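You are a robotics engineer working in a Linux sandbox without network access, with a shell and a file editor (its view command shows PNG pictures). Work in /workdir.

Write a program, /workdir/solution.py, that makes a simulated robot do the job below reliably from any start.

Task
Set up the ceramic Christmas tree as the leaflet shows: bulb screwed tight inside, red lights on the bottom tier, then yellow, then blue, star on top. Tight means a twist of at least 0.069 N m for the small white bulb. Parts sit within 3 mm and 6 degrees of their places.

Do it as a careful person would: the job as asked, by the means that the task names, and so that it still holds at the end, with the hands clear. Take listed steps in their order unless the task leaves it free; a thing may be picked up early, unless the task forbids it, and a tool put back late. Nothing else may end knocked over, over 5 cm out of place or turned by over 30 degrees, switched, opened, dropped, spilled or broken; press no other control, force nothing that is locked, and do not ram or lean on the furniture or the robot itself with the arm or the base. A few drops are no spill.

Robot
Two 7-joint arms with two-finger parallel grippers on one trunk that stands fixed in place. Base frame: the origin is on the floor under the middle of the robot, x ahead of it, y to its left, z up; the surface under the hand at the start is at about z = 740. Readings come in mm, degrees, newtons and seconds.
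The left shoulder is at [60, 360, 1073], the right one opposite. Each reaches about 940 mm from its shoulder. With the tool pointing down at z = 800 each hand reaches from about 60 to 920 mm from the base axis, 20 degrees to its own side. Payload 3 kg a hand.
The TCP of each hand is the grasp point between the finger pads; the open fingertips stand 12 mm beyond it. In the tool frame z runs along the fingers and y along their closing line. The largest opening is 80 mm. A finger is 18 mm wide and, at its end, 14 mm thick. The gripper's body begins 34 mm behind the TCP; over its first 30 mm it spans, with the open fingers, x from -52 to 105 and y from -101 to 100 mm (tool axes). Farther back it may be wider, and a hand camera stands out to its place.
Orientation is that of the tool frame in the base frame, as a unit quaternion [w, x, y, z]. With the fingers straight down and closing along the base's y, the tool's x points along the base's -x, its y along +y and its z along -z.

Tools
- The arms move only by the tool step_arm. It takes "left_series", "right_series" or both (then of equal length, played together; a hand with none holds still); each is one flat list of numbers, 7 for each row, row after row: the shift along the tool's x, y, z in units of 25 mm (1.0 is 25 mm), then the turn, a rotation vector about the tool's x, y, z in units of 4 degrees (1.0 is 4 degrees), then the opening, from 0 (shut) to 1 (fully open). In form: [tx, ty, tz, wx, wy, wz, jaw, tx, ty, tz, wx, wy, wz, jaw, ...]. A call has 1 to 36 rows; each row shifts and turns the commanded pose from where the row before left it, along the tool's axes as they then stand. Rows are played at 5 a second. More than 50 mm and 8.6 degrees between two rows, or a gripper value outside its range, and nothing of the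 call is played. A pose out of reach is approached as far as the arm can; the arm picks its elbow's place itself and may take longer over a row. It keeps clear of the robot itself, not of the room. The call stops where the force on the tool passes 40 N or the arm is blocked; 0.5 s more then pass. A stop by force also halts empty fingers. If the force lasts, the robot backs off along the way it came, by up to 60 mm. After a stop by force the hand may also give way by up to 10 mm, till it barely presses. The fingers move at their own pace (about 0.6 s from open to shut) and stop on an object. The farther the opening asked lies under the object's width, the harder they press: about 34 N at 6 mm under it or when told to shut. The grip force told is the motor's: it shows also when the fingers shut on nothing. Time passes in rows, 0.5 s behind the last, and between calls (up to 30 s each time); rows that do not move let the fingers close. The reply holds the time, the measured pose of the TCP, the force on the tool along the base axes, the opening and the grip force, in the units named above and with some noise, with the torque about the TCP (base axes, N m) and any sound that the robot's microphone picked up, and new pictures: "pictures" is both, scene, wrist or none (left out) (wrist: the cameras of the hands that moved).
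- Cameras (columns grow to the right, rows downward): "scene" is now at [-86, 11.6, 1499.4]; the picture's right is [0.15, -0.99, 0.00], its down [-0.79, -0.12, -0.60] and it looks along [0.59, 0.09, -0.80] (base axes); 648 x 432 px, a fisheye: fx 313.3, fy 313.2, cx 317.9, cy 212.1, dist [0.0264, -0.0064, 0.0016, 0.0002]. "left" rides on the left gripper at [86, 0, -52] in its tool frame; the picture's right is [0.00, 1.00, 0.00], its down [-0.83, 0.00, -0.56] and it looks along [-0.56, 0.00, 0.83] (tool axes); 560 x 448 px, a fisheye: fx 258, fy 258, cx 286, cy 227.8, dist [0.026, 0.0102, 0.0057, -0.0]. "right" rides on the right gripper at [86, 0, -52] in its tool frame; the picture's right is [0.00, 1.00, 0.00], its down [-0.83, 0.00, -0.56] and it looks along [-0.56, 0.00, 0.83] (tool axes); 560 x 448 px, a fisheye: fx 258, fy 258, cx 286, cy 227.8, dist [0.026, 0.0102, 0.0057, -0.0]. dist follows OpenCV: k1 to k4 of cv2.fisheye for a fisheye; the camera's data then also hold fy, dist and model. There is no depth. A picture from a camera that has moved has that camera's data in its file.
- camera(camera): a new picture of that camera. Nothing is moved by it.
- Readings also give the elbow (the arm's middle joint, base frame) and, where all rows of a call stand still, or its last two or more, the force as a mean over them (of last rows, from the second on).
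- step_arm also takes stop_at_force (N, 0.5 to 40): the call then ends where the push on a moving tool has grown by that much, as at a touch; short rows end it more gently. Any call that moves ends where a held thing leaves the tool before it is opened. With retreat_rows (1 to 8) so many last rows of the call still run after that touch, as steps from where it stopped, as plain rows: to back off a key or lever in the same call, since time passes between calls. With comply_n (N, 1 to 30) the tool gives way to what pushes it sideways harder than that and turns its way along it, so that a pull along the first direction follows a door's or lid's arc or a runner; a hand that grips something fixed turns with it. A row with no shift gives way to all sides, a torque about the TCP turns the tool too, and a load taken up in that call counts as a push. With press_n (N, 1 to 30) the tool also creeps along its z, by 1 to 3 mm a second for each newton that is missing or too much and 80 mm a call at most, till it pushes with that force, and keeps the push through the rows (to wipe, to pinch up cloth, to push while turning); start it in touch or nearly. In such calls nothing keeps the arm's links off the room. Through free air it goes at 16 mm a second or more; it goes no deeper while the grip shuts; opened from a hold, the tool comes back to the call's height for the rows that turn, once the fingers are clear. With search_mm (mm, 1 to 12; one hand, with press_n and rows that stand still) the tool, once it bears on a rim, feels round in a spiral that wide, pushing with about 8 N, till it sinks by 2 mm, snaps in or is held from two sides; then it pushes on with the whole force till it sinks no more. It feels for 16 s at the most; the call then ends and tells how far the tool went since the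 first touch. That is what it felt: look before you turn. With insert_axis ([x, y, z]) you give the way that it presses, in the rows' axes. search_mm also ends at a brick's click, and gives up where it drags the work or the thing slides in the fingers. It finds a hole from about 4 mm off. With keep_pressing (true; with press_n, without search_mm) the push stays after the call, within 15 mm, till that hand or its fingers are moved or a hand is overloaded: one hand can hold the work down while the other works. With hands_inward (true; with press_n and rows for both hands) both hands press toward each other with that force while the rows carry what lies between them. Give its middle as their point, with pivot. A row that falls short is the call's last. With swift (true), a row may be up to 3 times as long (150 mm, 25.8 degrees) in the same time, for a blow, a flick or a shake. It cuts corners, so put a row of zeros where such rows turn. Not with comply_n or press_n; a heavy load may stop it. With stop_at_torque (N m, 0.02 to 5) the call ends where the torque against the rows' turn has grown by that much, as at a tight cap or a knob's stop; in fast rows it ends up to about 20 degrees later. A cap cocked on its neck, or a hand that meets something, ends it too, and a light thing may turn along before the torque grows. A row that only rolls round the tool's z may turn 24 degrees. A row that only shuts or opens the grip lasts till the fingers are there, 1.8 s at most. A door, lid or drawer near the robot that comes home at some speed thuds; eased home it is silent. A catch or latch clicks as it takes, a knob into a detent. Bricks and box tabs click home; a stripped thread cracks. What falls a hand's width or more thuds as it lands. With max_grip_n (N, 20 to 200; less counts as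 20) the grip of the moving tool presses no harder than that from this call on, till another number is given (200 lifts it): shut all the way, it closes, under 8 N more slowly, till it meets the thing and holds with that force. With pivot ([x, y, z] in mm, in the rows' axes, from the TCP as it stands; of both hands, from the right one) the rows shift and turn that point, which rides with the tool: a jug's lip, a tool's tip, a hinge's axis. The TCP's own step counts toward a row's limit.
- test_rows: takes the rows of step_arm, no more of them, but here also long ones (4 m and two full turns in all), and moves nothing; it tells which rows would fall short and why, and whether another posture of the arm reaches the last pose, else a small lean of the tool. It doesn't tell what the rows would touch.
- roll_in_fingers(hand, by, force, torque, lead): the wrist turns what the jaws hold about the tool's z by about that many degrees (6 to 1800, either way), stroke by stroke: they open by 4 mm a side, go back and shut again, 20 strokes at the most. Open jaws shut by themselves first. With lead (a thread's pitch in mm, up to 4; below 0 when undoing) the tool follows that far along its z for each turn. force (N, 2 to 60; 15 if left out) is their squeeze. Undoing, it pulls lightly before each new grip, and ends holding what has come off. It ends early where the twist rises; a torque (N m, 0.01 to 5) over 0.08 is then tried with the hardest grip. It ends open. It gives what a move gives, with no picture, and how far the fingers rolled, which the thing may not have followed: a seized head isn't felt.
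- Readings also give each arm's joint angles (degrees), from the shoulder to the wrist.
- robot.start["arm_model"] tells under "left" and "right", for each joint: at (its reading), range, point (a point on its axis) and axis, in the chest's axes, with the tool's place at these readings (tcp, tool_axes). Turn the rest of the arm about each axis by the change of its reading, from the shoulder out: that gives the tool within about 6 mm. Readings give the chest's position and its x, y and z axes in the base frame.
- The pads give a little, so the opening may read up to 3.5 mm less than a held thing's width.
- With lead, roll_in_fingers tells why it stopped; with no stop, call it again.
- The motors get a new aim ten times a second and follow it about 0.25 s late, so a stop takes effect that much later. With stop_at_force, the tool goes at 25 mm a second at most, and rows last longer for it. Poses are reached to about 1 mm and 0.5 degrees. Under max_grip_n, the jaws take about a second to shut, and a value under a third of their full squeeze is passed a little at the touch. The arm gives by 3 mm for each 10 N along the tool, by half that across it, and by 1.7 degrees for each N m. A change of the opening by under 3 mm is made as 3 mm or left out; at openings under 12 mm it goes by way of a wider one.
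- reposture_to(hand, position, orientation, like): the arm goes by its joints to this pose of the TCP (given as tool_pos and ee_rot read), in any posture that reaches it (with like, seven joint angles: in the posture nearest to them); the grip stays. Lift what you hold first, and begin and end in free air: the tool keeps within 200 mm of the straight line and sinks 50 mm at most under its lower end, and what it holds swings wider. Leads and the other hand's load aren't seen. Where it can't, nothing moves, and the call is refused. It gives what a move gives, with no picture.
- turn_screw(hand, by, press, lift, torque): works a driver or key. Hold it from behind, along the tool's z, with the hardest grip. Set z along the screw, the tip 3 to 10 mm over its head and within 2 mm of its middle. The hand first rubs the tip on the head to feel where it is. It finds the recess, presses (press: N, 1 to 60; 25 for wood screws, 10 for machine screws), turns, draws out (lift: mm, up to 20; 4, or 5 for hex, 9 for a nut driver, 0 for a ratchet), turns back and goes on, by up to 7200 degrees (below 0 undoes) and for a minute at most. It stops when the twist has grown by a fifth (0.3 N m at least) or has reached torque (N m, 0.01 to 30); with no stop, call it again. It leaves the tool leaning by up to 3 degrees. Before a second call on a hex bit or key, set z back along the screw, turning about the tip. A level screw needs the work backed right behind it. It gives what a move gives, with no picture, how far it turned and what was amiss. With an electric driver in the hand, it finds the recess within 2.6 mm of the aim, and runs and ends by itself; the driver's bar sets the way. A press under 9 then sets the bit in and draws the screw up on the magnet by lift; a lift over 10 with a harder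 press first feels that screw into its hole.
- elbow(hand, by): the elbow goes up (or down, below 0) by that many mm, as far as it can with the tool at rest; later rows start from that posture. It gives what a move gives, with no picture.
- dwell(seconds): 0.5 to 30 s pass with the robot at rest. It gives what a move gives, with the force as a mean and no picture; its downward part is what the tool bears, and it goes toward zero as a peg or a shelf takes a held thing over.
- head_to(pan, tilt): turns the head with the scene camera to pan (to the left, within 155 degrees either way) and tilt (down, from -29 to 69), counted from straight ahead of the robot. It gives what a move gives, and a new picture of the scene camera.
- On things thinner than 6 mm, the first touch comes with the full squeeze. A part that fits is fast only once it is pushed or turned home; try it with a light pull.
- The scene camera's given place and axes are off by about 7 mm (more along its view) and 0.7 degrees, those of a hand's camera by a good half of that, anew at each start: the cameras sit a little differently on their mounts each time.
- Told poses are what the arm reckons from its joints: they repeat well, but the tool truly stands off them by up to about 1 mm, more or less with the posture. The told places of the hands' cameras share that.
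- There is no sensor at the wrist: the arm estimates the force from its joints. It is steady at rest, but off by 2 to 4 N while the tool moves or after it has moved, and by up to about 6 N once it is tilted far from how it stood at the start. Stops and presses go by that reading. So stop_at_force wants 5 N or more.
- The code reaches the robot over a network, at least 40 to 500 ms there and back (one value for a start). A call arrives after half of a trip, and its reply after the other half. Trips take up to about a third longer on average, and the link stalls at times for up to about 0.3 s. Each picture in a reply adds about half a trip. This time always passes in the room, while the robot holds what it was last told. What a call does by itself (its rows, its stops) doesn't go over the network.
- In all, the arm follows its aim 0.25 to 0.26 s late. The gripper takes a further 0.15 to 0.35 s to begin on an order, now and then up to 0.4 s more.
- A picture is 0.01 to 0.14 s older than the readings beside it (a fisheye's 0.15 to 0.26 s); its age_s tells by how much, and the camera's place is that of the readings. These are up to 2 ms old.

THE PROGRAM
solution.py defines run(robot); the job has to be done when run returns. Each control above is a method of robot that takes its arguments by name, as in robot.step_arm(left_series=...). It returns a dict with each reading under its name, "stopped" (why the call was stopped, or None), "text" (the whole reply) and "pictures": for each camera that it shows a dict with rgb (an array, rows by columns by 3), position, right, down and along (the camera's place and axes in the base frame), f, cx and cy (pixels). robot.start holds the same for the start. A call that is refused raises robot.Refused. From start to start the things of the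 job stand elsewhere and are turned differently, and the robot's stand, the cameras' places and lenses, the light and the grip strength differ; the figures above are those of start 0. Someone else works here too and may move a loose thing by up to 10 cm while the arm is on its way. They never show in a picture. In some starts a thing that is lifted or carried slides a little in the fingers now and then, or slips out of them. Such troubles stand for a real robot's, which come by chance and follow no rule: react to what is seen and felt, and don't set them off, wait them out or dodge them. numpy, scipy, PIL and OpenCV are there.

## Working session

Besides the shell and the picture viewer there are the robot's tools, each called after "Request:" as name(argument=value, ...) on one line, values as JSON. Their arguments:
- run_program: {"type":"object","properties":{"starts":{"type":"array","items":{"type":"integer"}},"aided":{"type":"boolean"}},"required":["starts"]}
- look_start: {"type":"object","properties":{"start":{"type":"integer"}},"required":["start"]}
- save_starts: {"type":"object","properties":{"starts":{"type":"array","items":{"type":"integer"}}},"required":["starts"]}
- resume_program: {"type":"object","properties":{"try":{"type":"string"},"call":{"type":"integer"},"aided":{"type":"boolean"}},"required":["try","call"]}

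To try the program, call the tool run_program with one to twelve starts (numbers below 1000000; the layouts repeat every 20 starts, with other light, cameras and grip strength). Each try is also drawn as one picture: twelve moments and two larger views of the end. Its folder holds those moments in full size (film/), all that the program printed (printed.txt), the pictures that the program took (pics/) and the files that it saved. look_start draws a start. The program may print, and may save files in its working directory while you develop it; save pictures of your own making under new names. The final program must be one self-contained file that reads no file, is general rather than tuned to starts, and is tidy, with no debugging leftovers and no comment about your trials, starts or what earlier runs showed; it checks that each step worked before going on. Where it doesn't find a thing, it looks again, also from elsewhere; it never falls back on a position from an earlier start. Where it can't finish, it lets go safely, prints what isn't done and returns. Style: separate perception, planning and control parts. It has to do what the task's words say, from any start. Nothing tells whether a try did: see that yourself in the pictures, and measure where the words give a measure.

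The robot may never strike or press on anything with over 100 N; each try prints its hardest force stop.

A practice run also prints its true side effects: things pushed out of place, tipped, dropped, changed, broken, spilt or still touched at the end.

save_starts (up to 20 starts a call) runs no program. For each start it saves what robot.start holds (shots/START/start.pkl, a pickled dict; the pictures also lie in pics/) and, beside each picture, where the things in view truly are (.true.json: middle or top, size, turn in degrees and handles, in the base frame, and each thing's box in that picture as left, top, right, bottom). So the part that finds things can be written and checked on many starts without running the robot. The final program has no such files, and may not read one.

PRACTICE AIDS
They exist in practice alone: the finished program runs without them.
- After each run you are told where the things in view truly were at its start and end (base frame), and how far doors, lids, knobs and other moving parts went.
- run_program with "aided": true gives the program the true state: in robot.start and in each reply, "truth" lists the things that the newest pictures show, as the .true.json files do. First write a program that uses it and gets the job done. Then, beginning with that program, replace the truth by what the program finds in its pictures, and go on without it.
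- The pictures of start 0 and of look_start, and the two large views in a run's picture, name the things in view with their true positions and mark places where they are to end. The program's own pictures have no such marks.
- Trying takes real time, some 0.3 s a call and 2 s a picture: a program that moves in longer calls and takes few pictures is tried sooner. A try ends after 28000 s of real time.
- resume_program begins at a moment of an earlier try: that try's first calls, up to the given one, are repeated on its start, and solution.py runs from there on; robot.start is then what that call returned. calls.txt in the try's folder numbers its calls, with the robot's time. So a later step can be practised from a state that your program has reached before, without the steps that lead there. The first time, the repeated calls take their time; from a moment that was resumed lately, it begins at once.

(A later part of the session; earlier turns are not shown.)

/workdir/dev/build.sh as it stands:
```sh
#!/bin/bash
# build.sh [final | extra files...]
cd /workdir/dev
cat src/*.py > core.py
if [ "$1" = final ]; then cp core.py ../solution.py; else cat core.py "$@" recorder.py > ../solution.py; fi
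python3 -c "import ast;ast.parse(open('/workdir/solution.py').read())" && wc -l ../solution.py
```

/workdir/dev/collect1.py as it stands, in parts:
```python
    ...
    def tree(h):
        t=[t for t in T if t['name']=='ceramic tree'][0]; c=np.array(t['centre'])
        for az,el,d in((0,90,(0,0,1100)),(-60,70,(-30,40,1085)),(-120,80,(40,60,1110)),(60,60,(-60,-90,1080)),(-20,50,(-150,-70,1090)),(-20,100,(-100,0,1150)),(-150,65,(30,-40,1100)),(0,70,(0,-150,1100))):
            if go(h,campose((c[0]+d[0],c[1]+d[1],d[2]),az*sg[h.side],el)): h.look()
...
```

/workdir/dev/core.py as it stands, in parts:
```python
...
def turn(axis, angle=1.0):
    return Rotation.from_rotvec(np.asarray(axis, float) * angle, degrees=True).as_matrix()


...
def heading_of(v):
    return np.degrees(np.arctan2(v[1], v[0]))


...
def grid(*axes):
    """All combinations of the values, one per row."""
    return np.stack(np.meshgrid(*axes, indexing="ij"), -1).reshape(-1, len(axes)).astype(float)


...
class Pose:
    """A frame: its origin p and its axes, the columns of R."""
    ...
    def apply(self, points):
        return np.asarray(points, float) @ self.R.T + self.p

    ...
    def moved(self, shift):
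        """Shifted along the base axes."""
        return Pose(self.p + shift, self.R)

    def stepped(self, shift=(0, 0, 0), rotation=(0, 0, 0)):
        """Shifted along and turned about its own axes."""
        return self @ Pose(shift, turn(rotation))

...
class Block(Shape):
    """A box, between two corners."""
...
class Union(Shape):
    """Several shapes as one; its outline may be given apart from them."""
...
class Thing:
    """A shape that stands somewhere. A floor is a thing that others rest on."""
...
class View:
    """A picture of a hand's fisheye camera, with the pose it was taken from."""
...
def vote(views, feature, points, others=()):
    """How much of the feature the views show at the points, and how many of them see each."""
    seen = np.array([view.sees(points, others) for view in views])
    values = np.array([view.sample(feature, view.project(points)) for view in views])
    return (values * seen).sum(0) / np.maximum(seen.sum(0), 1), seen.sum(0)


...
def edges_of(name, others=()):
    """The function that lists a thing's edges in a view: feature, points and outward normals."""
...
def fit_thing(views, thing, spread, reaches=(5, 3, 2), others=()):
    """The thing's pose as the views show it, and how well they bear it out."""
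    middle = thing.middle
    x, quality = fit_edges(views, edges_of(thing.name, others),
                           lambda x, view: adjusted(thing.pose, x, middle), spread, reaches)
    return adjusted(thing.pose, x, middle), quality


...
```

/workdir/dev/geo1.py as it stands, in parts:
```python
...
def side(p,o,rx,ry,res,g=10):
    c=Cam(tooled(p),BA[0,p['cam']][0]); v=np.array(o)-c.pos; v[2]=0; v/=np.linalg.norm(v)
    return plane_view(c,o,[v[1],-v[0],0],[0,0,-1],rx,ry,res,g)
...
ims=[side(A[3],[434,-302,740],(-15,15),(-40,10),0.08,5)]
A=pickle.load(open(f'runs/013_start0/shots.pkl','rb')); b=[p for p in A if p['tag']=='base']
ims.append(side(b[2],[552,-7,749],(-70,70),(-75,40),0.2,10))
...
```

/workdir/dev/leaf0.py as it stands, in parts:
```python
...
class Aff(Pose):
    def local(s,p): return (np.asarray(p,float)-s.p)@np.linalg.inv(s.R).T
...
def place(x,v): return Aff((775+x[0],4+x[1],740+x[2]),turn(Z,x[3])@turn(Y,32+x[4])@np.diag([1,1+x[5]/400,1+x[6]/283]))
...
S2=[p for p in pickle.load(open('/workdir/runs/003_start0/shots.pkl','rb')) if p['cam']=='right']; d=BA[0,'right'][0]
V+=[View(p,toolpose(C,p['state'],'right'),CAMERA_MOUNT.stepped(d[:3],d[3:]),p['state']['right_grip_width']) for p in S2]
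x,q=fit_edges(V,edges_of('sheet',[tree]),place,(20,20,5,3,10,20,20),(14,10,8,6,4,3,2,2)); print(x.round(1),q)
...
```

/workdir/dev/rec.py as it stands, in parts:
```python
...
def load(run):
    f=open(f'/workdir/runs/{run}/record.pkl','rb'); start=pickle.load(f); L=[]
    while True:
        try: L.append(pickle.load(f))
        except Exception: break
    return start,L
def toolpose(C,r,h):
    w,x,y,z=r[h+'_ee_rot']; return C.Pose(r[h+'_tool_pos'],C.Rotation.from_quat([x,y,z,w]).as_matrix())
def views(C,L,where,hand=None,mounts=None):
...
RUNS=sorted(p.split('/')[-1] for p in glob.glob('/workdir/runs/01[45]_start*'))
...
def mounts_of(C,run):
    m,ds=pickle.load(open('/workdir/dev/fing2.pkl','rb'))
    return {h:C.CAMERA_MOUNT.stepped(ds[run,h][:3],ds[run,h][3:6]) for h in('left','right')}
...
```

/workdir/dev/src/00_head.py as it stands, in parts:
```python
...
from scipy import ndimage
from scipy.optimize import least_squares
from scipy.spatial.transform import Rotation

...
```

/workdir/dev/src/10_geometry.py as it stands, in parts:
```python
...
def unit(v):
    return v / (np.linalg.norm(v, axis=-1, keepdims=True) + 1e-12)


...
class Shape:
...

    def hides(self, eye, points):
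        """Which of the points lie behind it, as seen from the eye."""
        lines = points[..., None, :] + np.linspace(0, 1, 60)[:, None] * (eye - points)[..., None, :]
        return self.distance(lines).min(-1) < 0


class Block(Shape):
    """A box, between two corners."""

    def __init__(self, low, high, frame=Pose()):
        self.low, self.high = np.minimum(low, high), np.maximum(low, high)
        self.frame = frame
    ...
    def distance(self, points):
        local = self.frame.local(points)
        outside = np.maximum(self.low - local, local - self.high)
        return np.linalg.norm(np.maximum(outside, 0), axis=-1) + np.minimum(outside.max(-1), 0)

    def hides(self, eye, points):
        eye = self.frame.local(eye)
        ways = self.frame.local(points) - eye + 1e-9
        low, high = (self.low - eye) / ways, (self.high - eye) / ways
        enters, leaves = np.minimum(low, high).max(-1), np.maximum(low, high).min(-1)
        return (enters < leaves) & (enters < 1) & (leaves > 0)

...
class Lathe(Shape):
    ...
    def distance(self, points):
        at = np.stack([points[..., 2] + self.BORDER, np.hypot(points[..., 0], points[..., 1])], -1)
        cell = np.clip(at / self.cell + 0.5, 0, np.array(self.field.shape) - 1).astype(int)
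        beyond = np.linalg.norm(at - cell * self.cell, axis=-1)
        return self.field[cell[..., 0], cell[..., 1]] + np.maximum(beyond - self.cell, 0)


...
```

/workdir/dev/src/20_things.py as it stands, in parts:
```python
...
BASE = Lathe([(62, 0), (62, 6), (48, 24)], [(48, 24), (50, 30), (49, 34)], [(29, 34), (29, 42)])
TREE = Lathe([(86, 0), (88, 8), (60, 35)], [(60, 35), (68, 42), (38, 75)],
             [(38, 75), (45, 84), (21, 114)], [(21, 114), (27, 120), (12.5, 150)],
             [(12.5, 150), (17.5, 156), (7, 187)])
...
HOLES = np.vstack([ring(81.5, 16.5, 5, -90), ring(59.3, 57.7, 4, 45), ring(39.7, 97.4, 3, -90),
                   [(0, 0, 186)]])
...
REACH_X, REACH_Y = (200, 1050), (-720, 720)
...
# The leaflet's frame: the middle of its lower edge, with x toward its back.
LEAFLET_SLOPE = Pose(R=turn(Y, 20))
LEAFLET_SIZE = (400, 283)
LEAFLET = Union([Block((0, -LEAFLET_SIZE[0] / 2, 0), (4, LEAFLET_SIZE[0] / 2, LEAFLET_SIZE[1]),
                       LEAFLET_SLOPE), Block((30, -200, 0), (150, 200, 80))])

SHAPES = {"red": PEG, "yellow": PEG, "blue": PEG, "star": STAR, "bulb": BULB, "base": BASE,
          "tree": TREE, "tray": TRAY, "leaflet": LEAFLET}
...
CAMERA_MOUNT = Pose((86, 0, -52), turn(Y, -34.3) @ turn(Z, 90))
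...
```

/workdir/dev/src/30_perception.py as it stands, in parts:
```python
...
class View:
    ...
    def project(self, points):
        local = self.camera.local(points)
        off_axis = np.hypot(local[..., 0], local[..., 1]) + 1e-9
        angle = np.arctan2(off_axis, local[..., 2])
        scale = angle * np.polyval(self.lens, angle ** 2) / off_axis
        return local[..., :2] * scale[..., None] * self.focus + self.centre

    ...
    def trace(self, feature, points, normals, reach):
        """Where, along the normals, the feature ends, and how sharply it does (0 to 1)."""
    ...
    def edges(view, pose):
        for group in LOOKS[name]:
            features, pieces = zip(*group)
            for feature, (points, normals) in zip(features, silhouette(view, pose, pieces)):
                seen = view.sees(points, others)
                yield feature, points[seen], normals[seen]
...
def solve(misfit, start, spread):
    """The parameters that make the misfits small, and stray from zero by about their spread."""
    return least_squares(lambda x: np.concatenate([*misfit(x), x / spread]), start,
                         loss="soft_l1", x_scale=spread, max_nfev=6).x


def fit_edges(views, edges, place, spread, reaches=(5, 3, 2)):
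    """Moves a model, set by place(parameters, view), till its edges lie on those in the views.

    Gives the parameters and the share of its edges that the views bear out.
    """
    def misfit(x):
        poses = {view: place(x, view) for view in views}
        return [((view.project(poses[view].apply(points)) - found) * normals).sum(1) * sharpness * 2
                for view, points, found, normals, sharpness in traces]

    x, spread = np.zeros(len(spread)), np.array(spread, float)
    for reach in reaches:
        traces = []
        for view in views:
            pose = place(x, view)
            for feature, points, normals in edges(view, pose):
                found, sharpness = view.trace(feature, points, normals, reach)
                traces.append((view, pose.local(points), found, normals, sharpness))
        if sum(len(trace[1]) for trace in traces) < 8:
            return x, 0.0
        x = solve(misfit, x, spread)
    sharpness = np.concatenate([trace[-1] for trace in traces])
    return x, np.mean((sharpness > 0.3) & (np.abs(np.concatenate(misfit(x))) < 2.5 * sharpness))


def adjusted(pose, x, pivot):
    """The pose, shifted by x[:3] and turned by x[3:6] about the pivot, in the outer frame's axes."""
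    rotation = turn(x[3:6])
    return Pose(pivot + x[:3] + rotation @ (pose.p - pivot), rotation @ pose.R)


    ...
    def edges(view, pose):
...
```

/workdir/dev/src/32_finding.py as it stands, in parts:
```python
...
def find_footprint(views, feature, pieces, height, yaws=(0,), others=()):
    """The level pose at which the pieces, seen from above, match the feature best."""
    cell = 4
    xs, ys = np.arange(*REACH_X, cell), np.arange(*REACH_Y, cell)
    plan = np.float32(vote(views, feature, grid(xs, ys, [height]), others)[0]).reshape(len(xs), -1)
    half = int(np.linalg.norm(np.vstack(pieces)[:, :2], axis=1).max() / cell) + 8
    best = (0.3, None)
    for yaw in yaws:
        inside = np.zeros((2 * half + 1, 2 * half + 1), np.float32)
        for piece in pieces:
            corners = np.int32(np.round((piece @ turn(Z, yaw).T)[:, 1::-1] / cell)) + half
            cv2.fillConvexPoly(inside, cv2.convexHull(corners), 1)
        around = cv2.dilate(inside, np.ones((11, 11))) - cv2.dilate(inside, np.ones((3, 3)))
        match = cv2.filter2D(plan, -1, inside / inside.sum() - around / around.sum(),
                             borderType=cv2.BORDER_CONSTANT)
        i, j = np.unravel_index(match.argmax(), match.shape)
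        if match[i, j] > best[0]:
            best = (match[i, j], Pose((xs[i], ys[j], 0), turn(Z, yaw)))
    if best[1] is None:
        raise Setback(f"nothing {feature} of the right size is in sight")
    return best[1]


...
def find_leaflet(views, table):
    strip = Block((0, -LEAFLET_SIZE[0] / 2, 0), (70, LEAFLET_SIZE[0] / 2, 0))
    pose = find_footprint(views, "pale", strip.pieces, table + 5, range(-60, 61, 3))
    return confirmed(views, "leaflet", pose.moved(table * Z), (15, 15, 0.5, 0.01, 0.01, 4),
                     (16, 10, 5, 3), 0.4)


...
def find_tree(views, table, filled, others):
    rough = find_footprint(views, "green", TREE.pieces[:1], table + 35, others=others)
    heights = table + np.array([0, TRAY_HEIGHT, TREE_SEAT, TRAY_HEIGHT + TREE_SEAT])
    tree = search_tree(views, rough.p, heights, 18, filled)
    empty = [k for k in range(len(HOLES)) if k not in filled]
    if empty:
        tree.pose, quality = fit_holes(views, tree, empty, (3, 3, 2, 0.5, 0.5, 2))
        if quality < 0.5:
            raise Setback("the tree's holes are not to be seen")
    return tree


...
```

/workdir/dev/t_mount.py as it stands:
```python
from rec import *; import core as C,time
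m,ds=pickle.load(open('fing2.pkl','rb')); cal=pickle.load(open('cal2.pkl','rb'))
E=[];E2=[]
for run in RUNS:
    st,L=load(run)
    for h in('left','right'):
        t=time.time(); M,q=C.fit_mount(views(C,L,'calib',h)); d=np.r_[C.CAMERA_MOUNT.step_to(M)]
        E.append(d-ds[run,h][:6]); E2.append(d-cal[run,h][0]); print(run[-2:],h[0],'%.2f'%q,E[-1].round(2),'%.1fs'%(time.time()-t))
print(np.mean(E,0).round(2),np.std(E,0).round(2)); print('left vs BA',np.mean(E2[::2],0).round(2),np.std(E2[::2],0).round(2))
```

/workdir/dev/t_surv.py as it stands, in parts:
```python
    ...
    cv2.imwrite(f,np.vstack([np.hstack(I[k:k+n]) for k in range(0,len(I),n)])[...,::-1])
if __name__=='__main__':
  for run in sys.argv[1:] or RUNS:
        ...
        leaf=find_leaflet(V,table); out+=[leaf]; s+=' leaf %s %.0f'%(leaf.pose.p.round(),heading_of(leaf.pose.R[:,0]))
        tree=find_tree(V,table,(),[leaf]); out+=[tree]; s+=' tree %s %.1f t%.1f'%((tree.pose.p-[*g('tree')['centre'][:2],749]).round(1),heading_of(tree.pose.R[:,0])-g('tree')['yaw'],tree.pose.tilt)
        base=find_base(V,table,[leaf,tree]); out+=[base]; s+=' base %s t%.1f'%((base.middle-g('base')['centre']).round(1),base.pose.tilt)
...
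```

View /workdir/dev/a.png

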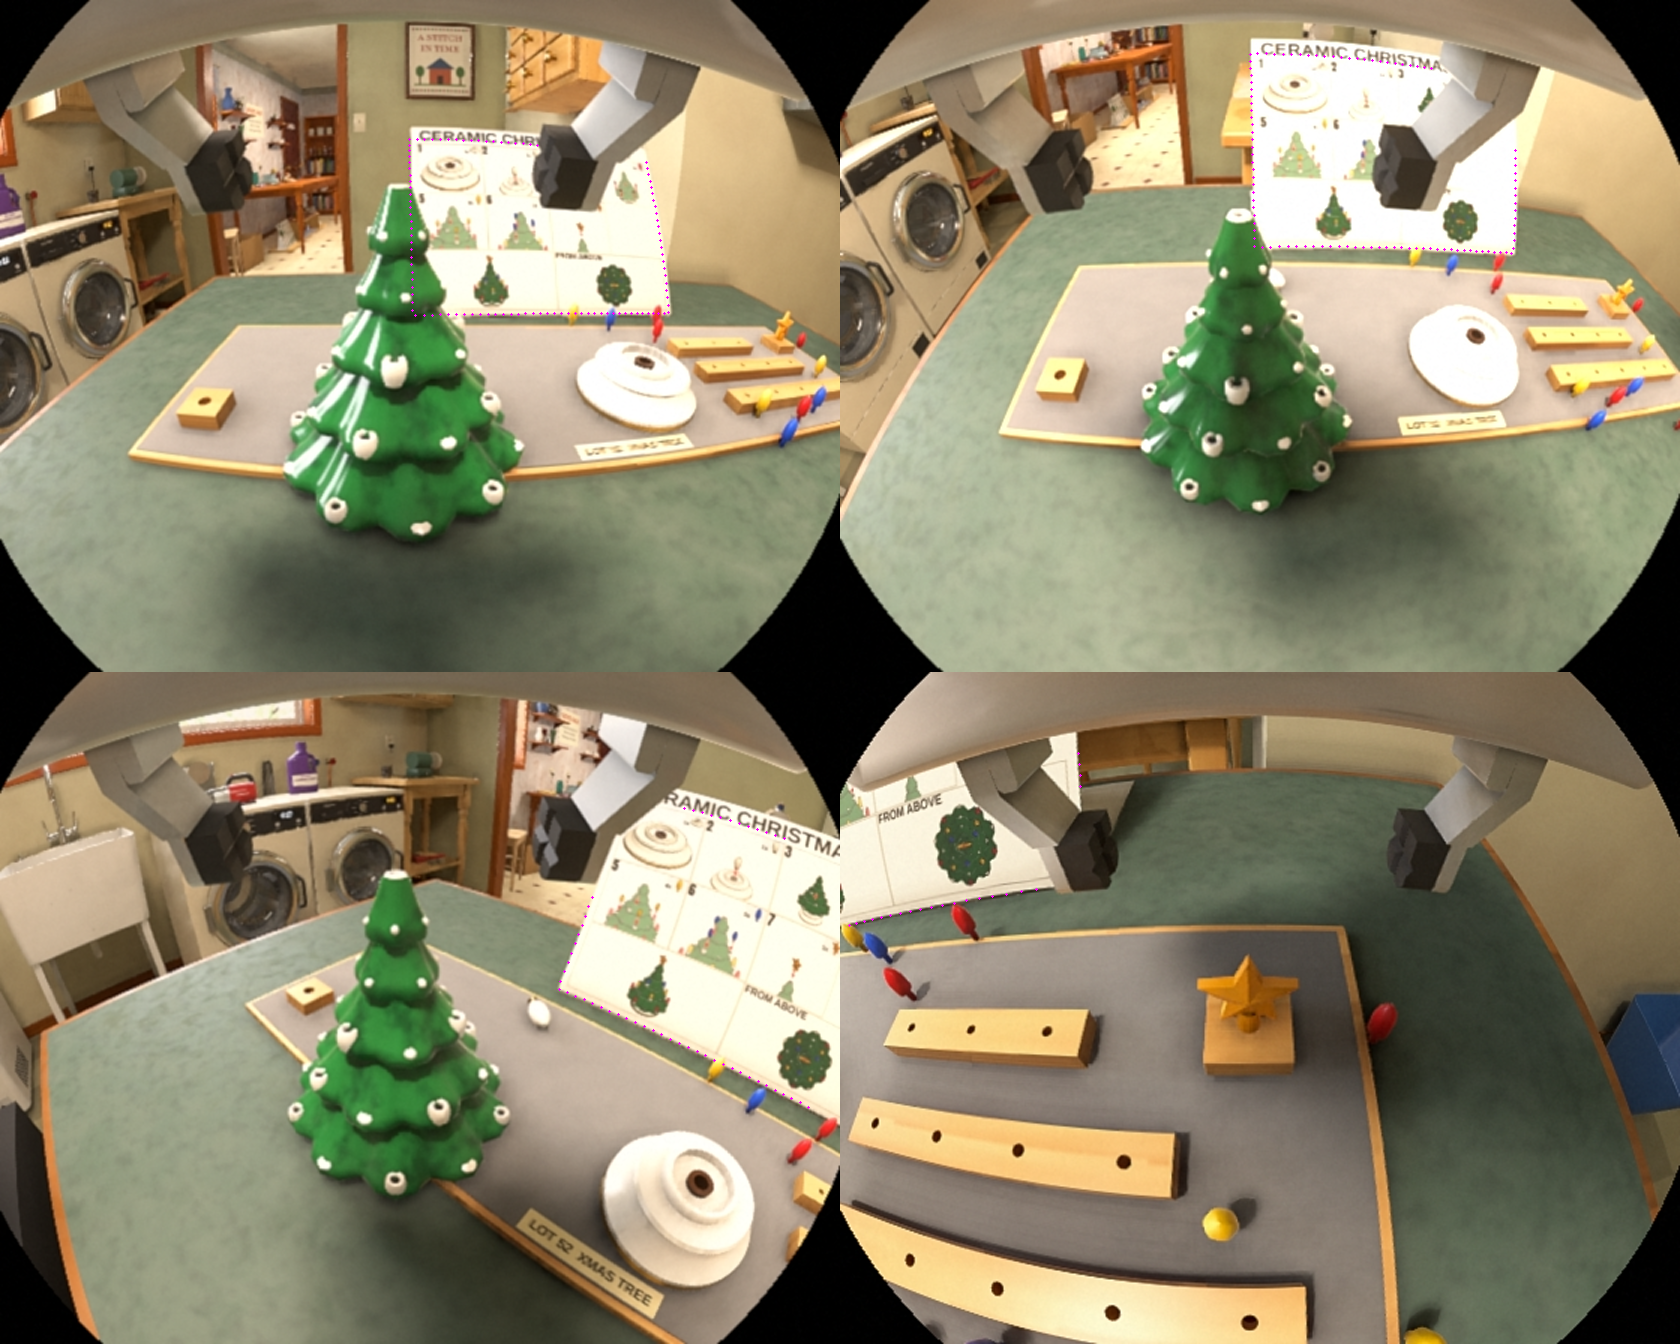

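```bash
cd /workdir/dev; python3 - <<'E'
s=open('src/20_things.py').read()
a=s.index("LEAFLET_SLOPE = "); b=s.index("SHAPES = {")
s=s[:a]+'''LEAFLET = Union([Block((0, -210, 0), (4, 210, 297), Pose((0, 0, 5), turn(Y, 30))),
                 Block((3, -210, 0), (270, 210, 8)), Block((90, -210, 0), (220, 210, 150))])

'''+s[b:]
open('src/20_things.py','w').write(s)
s=open('src/32_finding.py').read()
s=s.replace('''    strip = Block((0, -LEAFLET_SIZE[0] / 2, 0), (70, LEAFLET_SIZE[0] / 2, 0))
    pose = find_footprint(views, "pale", strip.pieces, table + 5, range(-60, 61, 3))''','''    lower_part = LEAFLET.pieces[0] * (0.4, 1, 1)
    pose = find_footprint(views, "pale", [lower_part], table + 5, range(-60, 61, 3))''')
open('src/32_finding.py','w').write(s)
s=open('src/30_perception.py').read()
a=s.index("def fit_edges"); b=s.index("def adjusted")
s=s[:a]+'''def fit_edges(views, edges, place, spread, reaches=(5, 3, 2)):
    """Moves a model, set by place(parameters, view), till its edges lie on those in the views.

    Gives the parameters and the share of its edges that the views bear out. One more
    parameter takes up the blur that makes all outlines a little wider or narrower.
    """
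    def misfit(x):
        poses = {view: place(x[:-1], view) for view in views}
        return [(((view.project(poses[view].apply(points)) - found) * normals).sum(1) + x[-1])
                * sharpness * 2 for view, points, found, normals, sharpness in traces]

    x, spread = np.zeros(len(spread) + 1), np.array([*spread, 0.1])
    for reach in reaches:
        traces = []
        for view in views:
            pose = place(x[:-1], view)
            for feature, points, normals in edges(view, pose):
                found, sharpness = view.trace(feature, points, normals, reach)
                traces.append((view, pose.local(points), found, normals, sharpness))
        if sum(len(trace[1]) for trace in traces) < 8:
            return x[:-1], 0.0
        x = solve(misfit, x, spread)
    sharpness = np.concatenate([trace[-1] for trace in traces])
    return x[:-1], np.mean((sharpness > 0.3) & (abs(np.concatenate(misfit(x))) < 2.5 * sharpness))


'''+s[b:]
s=s.replace('''    return least_squares(lambda x: np.concatenate([*misfit(x), x / spread]), start,
                         loss="soft_l1", x_scale=spread, max_nfev=6).x''','''    x, nudges = start / spread, 1e-3 * np.eye(len(spread))
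    for _ in range(2):
        errors, *nudged = (np.concatenate(misfit((x + d) * spread)) for d in (0, *nudges))
        slopes, step = (np.transpose(nudged) - errors[:, None]) / 1e-3, np.zeros(len(x))
        for _ in range(5):
            weighted = slopes.T / np.sqrt(1 + (errors + slopes @ step) ** 2)
            step = -np.linalg.solve(weighted @ slopes + np.eye(len(x)), weighted @ errors + x)
        x = x + step
    return x * spread''')
open('src/30_perception.py','w').write(s)
s=open('src/00_head.py').read().replace("from scipy.optimize import least_squares\n","")
open('src/00_head.py','w').write(s)
E
./build.sh collect1.py; python3 t_surv.py; python3 t_mount.py | tail -3
```

```text
1095 ../solution.py
20 tray [ 0.1 -1.8  0.9] 0.0 !! the leaflet is not to be seen where it was expected 2s
21 tray [-0.2  0.3  1.7] 0.0 !! the leaflet is not to be seen where it was expected 2s
22 tray [-0.8 -1.6  0.9] 0.2 leaf [855. 165. 740.] -2 tree [-3.   0.1  0.6] -0.3 t0.4 base [-0.3 -0.2  1.7] t3.7 18s
23 tray [ 2.6 -0.9  0.7] -0.5 leaf [751.  48. 740.] 3 tree [-1.7 -0.8  0.3] -0.4 t0.2 base [ 0.4 -0.4  0.9] t2.2 19s
26 tray [ 1.  -1.6  0.7] 0.0 !! the leaflet is not to be seen where it was expected 2s
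30 tray [ 0.2 -1.3  1. ] 0.1 leaf [816.  61. 740.] 1 !! the tree's holes are not to be seen 9s
31 tray [ 0.5 -1.6  1. ] -0.0 !! the leaflet is not to be seen where it was expected 2s
32 tray [-0.6 -0.3  1.1] 0.0 leaf [822.  35. 741.] 1 tree [-4.3 -2.   2.7] -0.0 t0.5 base [-1.   0.   3.3] t3.3 19s
33 tray [0.2 0.5 1.4] -0.2 !! the leaflet is not to be seen where it was expected 2s
34 tray [ 3.1 -1.2  1.2] -0.4 leaf [772. -70. 740.] 3 tree [-2.   0.9 -0.7] 0.2 t0.2 base [-0.3 -0.2  0.4] t1.2 19s
36 tray [-0.4 -1.6  0.3] 0.2 !! the leaflet is not to be seen where it was expected 3s
37 tray [-1.4 -0.5  1.4] 0.3 !! the leaflet is not to be seen where it was expected 2s
37 r 0.99 [ 0.2  -0.04  0.06 -0.02 -0.1   0.05] 0.8s
[-0.04  0.01  0.03  0.01  0.01 -0.02] [0.22 0.22 0.16 0.14 0.12 0.06]
left vs BA [-0.29  0.1  -0.2   0.04  0.02  0.02] [0.29 0.29 0.3  0.09 0.08 0.07]
```

```bash
cd /workdir/dev; cat > leaf1.py <<'E'
from t_surv import *
I=[]
for run in RUNS[:2]+RUNS[4:5]+RUNS[-1:]:
    st,L=load(run); V=views(C,L,'survey',None,mounts_of(C,run))
    xs,ys=np.arange(*REACH_X,3),np.arange(*REACH_Y,3)
    plan,n=vote(V,'pale',grid(xs,ys,[745])); plan=plan.reshape(len(xs),-1); n=n.reshape(len(xs),-1)
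    pose=find_footprint(V,'pale',[LEAFLET.pieces[0]*(.4,1,1)],745,range(-60,61,3)); print(pose.p,heading_of(pose.R[:,0]),fit_thing(V,Thing('leaflet',LEAFLET,pose.moved(740*Z)),(15,15,.5,.01,.01,4),(16,10,5,3))[1])
    I.append(np.hstack([plan*255,n*30])[::-1,::-1])
cv2.imwrite('a.png',np.vstack(I))
E
python3 leaf1.py
```

```text
[864. -32.   0.] -3.0000000000000004 0.17391304347826086
[872. 204.   0.] 0.0 0.125
[948. 420.   0.] -3.0000000000000004 0.12962962962962962
[984.  -8.   0.] 0.0 0.10404624277456648[ WARN:0@6.379] global loadsave.cpp:1063 imwrite_ Unsupported depth image for selected encoder is fallbacked to CV_8U.
```

View /workdir/dev/a.png

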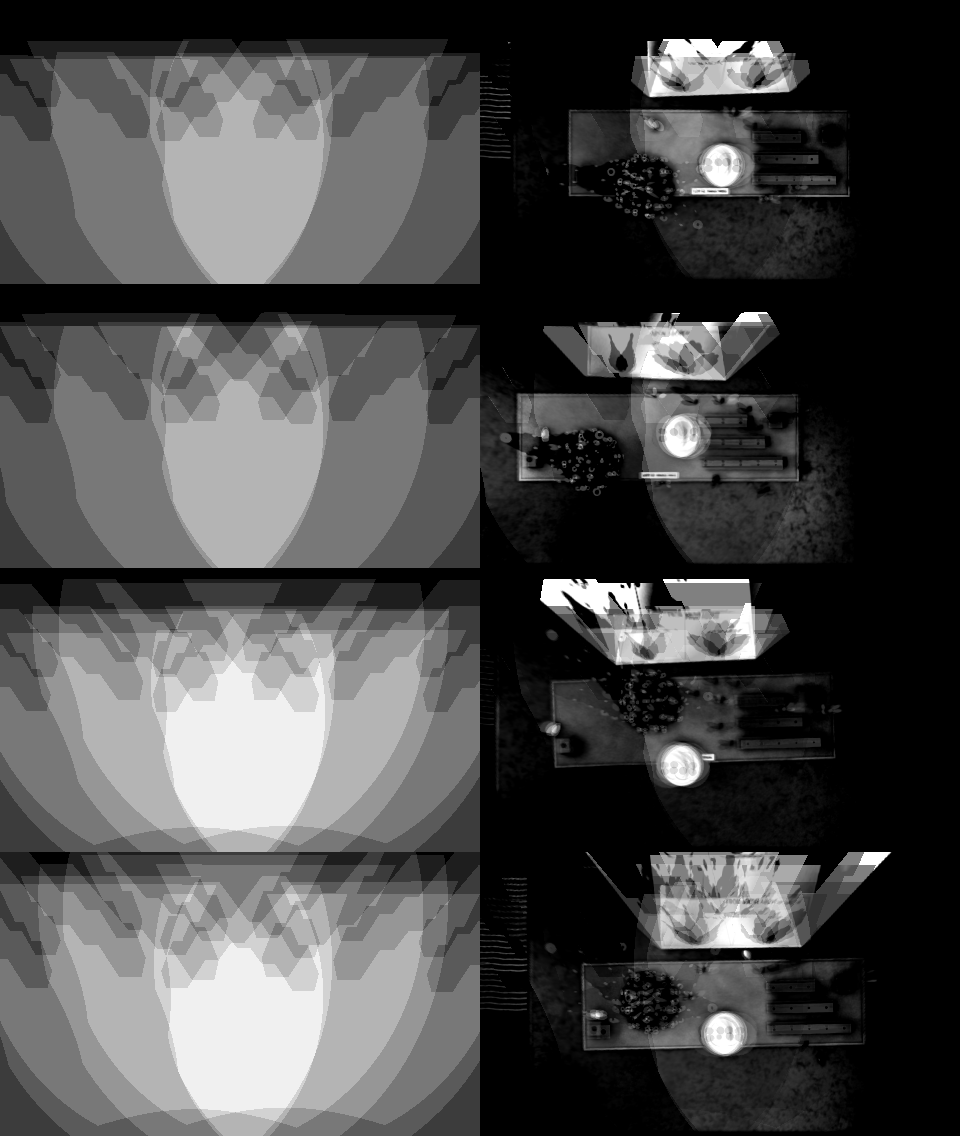

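```bash
cd /workdir/dev; python3 - <<'E'
s=open('src/32_finding.py').read()
s=s.replace('''    plan = np.float32(vote(views, feature, grid(xs, ys, [height]), others)[0]).reshape(len(xs), -1)
''','''    share, count = vote(views, feature, grid(xs, ys, [height]), others)
    surely, maybe = (np.float32(np.where(count > 1, share, unknown)).reshape(len(xs), -1)
                     for unknown in (0, 0.7))
''')
s=s.replace('''        match = cv2.filter2D(plan, -1, inside / inside.sum() - around / around.sum(),
                             borderType=cv2.BORDER_CONSTANT)
''','''        match = (cv2.filter2D(surely, -1, inside / inside.sum())
                 - cv2.filter2D(maybe, -1, around / around.sum()))
''')
s=s.replace("lower_part = LEAFLET.pieces[0] * (0.4, 1, 1)","lower_part = LEAFLET.pieces[0] * (0.12, 1, 1)")
s=s.replace("best = (0.3, None)","best = (0.15, None)")
s=s.replace('''    rough = find_footprint(views, "green", TREE.pieces[:1], table + 35, others=others)
''','''    rough = find_footprint(views, "green", TREE.pieces[:1], table + 35, others=others); global ROUGH; ROUGH=rough
''')
open('src/32_finding.py','w').write(s)
s=open('src/10_geometry.py').read()
s=s.replace('''    def hides(self, eye, points):
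        """Which of the points lie behind it, as seen from the eye."""
        lines = points[..., None, :] + np.linspace(0, 1, 60)[:, None] * (eye - points)[..., None, :]
        return self.distance(lines).min(-1) < 0
''','''    def hides(self, eye, points):
        """Which of the points lie behind it, as seen from the eye."""
        ways, left = unit(eye - points), np.linalg.norm(eye - points, axis=1)
        points, hidden = points.copy(), np.zeros(len(points), bool)
        while len(live := np.flatnonzero((left > 0) & ~hidden)):
            gaps = self.distance(points[live])
            hidden[live] = gaps < 0
            points[live] += np.maximum(gaps, 3)[:, None] * ways[live]
            left[live] -= np.maximum(gaps, 3)
        return hidden
''')
s=s.replace('''        beyond = np.linalg.norm(at - cell * self.cell, axis=-1)
        return self.field[cell[..., 0], cell[..., 1]] + np.maximum(beyond - self.cell, 0)''','''        within = self.field[cell[..., 0], cell[..., 1]]
        beyond = np.linalg.norm(at - cell * self.cell, axis=-1)
        return np.where(beyond > self.cell, np.hypot(within, beyond), within)''')
open('src/10_geometry.py','w').write(s)
s=open('t_surv.py').read()
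s=s.replace("s+=' tree %s","s+=' rough %s'%(C.ROUGH.p-tree.pose.p)[:2].round(); s+=' tree %s")
open('t_surv.py','w').write(s)
E
./build.sh collect1.py; python3 t_surv.py;  python3 -m cProfile -s cumtime t_surv.py 015_start30 | head -30 | cut -c1-130
```

```text
1104 ../solution.py
20 tray [ 0.1 -1.8  0.9] 0.0 leaf [767.  -1. 740.] 2 rough [ 3. -9.] tree [-1.3  1.8 -0.2] -0.4 t0.1 base [-0.1 -0.8  1. ] t1.2 5s
21 tray [-0.2  0.3  1.7] 0.0 leaf [766. 189. 742.] -2 rough [-1. -7.] tree [ 2.1  0.3 -0.2] -0.0 t0.1 base [-0.6  0.9  3.7] t1.2 5s
22 tray [-0.8 -1.6  0.9] 0.2 leaf [855. 165. 740.] -2 rough [ -1. -13.] tree [-3.   0.1  0.6] -0.3 t0.4 base [-0.3 -0.2  1.7] t3.7 6s
23 tray [ 2.6 -0.9  0.7] -0.5 leaf [751.  48. 740.] 3 rough [-3. -5.] tree [-1.8 -0.6  0.3] -0.4 t0.1 base [ 0.4 -0.4  0.9] t2.2 6s
26 tray [ 1.  -1.6  0.7] 0.0 leaf [769. 101. 740.] 3 rough [ 0. -3.] tree [-1.4  1.9 -0.2] -0.1 t0.3 base [ 0.6 -0.6  0.7] t9.1 6s
30 tray [ 0.2 -1.3  1. ] 0.1 leaf [816.  61. 740.] 1 !! the tree's holes are not to be seen 5s
31 tray [ 0.5 -1.6  1. ] -0.0 leaf [783.  90. 741.] 1 rough [-3. -9.] tree [-1.4 -0.2 -0.7] 0.3 t0.1 base [-0.1 -0.5  1.6] t1.0 7s
32 tray [-0.6 -0.3  1.1] 0.0 leaf [822.  35. 741.] 1 rough [ -2. -10.] tree [-4.3 -2.   2.7] -0.0 t0.5 base [-1.   0.   3.3] t3.3 6s
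33 tray [0.2 0.5 1.4] -0.2 leaf [750. -58. 741.] 2 rough [-2. -2.] tree [ 3.1 -0.2 -0.1] -0.2 t0.0 base [-0.8  0.6  4.2] t1.0 7s
34 tray [ 3.1 -1.2  1.2] -0.4 leaf [772. -70. 740.] 3 rough [-3. -7.] tree [-2.   0.9 -0.7] 0.2 t0.2 base [-0.3 -0.2  0.4] t1.2 7s
36 tray [-0.4 -1.6  0.3] 0.2 leaf [835. 257. 739.] 0 rough [-1. -9.] tree [ 0.9 -0.9  0.4] 0.5 t0.3 base [ 0.9 -0.6  1.2] t3.7 6s
37 tray [-1.4 -0.5  1.4] 0.3 leaf [761. -36. 741.] 1 rough [-3. -6.] tree [ 1.2  0.3 -0.8] 0.1 t0.1 base [0.  0.1 2. ] t0.8 7s
30 tray [ 0.2 -1.3  1. ] 0.1 leaf [816.  61. 740.] 1 !! the tree's holes are not to be seen 5s
         847305 function calls (831173 primitive calls) in 6.142 seconds

   Ordered by: cumulative time

   ncalls  tottime  percall  cumtime  percall filename:lineno(function)
    397/1    0.004    0.000    6.143    6.143 {built-in method builtins.exec}
        1    0.001    0.001    6.143    6.143 t_surv.py:1(<module>)
        3    0.036    0.012    4.278    1.426 core.py:558(find_footprint)
        1    0.000    0.000    2.867    2.867 core.py:591(find_tray)
      444    2.097    0.005    2.097    0.005 {filter2D}
        3    0.004    0.001    2.077    0.692 core.py:431(vote)
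      292    0.188    0.001    1.934    0.007 core.py:398(sees)
        1    0.000    0.000    1.596    1.596 core.py:672(find_tree)
     2060    0.025    0.000    1.583    0.001 core.py:218(hides)
       57    0.003    0.000    1.247    0.022 __init__.py:1(<module>)
     2044    0.289    0.000    1.144    0.001 core.py:141(hides)
        1    0.000    0.000    0.965    0.965 core.py:598(find_leaflet)
    12440    0.946    0.000    0.946    0.000 {method 'reduce' of 'numpy.ufunc' objects}
     6144    0.440    0.000    0.687    0.000 core.py:384(project)
        1    0.091    0.091    0.678    0.678 core.py:651(search_tree)
      104    0.044    0.000    0.575    0.006 core.py:653(evidence)
    492/2    0.003    0.000    0.513    0.256 <frozen importlib._bootstrap>:1349(_find_and_load)
    491/2    0.002    0.000    0.513    0.256 <frozen importlib._bootstrap>:1304(_find_and_load_unlocked)
    471/2    0.001    0.000    0.512    0.256 <frozen importlib._bootstrap>:911(_load_unlocked)
    383/2    0.001    0.000    0.512    0.256 <frozen importlib._bootstrap_external>:1017(exec_module)
   1166/6    0.002    0.000    0.512    0.085 <frozen importlib._bootstrap>:480(_call_with_frames_removed)
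     2632    0.002    0.000    0.450    0.000 {method 'max' of 'numpy.ndarray' objects}
     2632    0.001    0.000    0.448    0.000 _methods.py:41(_amax)
    15179    0.444    0.000    0.447    0.000 core.py:89(local)
```

```bash
cd /workdir/dev; cat > shp0.py <<'E'
from t_surv import *
BA=pickle.load(open('ba2.pkl','rb'))
def old(run,st,tag=None):
    out=[]
    for p in pickle.load(open(f'/workdir/runs/{run}/shots.pkl','rb')):
        if p['cam']=='scene' or (tag is not None and p['tag']!=tag): continue
        h=p['cam']; d=BA[st,h][0]; v=View(p,toolpose(C,p['state'],h),CAMERA_MOUNT.stepped(d[:3],d[3:]),p['state'][h+'_grip_width']); v.tag=p['tag']; v.side=h; out.append(v)
    return out
def crops(V,things,size=60,out=420,n=4,f='a.png'):
    I=[]
    for v,t in zip(V,things if isinstance(things,list) else [things]*len(V)):
        c=v.project(t.middle); half=size*258/np.linalg.norm(v.camera.p-t.middle); k=out/2/half
        A=np.array([[k,0,out/2-k*c[0]],[0,k,out/2-k*c[1]]]); im=cv2.warpAffine(v.rgb,A,(out,out),flags=cv2.INTER_CUBIC)
        P=v.project(t.pose.apply(HOLES)) if t.name=='holes' else np.vstack([v.project(p) for _,p,_ in edges_of(t.name)(v,t.pose)])
        for u in P@A[:,:2].T+A[:,2]: cv2.circle(im,tuple(np.int32(np.round(u))),1,(255,0,255) if t.name!='red' else (0,255,255),-1)
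        I.append(im[::-1,::-1])
    while len(I)%n: I.append(I[0]*0)
    cv2.imwrite(f,np.vstack([np.hstack(I[k:k+n]) for k in range(0,len(I),n)])[...,::-1])
if __name__=='__main__':
    V=old('013_start0',0); print([(v.tag,v.side[0]) for v in V])
    V=[v for v in V if v.tag=='base']+old('006_start0',0)[5:6]
    t=Thing('base',BASE,Pose((552,-7,749))); t.pose,q=fit_thing(V[:-1],t,(2,2,.01,.01,.01,.01)); print(t.pose.p,q)
    crops(V,t,75,540,3)
E
python3 shp0.py
```

```text
[('jaw', 'l'), ('jaw', 'l'), ('jaw', 'l'), ('jaw', 'l'), ('tree', 'l'), ('tree', 'l'), ('tree', 'l'), ('tree', 'l'), ('tree', 'l'), ('tree', 'l'), ('tree', 'l'), ('tree', 'l'), ('tree', 'l'), ('tree', 'l'), ('tree', 'l'), ('tree', 'l'), ('tree', 'l'), ('tree', 'l'), ('tree', 'l'), ('tree', 'l'), ('tree', 'l'), ('tree', 'l'), ('tree', 'l'), ('tree', 'l'), ('jaw', 'r'), ('jaw', 'r'), ('jaw', 'r'), ('jaw', 'r'), ('tree', 'r'), ('tree', 'r'), ('tree', 'r'), ('tree', 'r'), ('tree', 'r'), ('tree', 'r'), ('tree', 'r'), ('tree', 'r'), ('tree', 'r'), ('tree', 'r'), ('tree', 'r'), ('tree', 'r'), ('tree', 'r'), ('tree', 'r'), ('tree', 'r'), ('tree', 'r'), ('tree', 'r'), ('star', 'r'), ('star', 'r'), ('star', 'r'), ('star', 'r'), ('star', 'r'), ('star', 'r'), ('base', 'r'), ('base', 'r'), ('base', 'r'), ('tray', 'r'), ('tray', 'r'), ('tray', 'r'), ('tray', 'l'), ('tray', 'l'), ('leaflet', 'l')]
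[552.46314403  -6.94196809 748.99911791] 0.582392776523702
```

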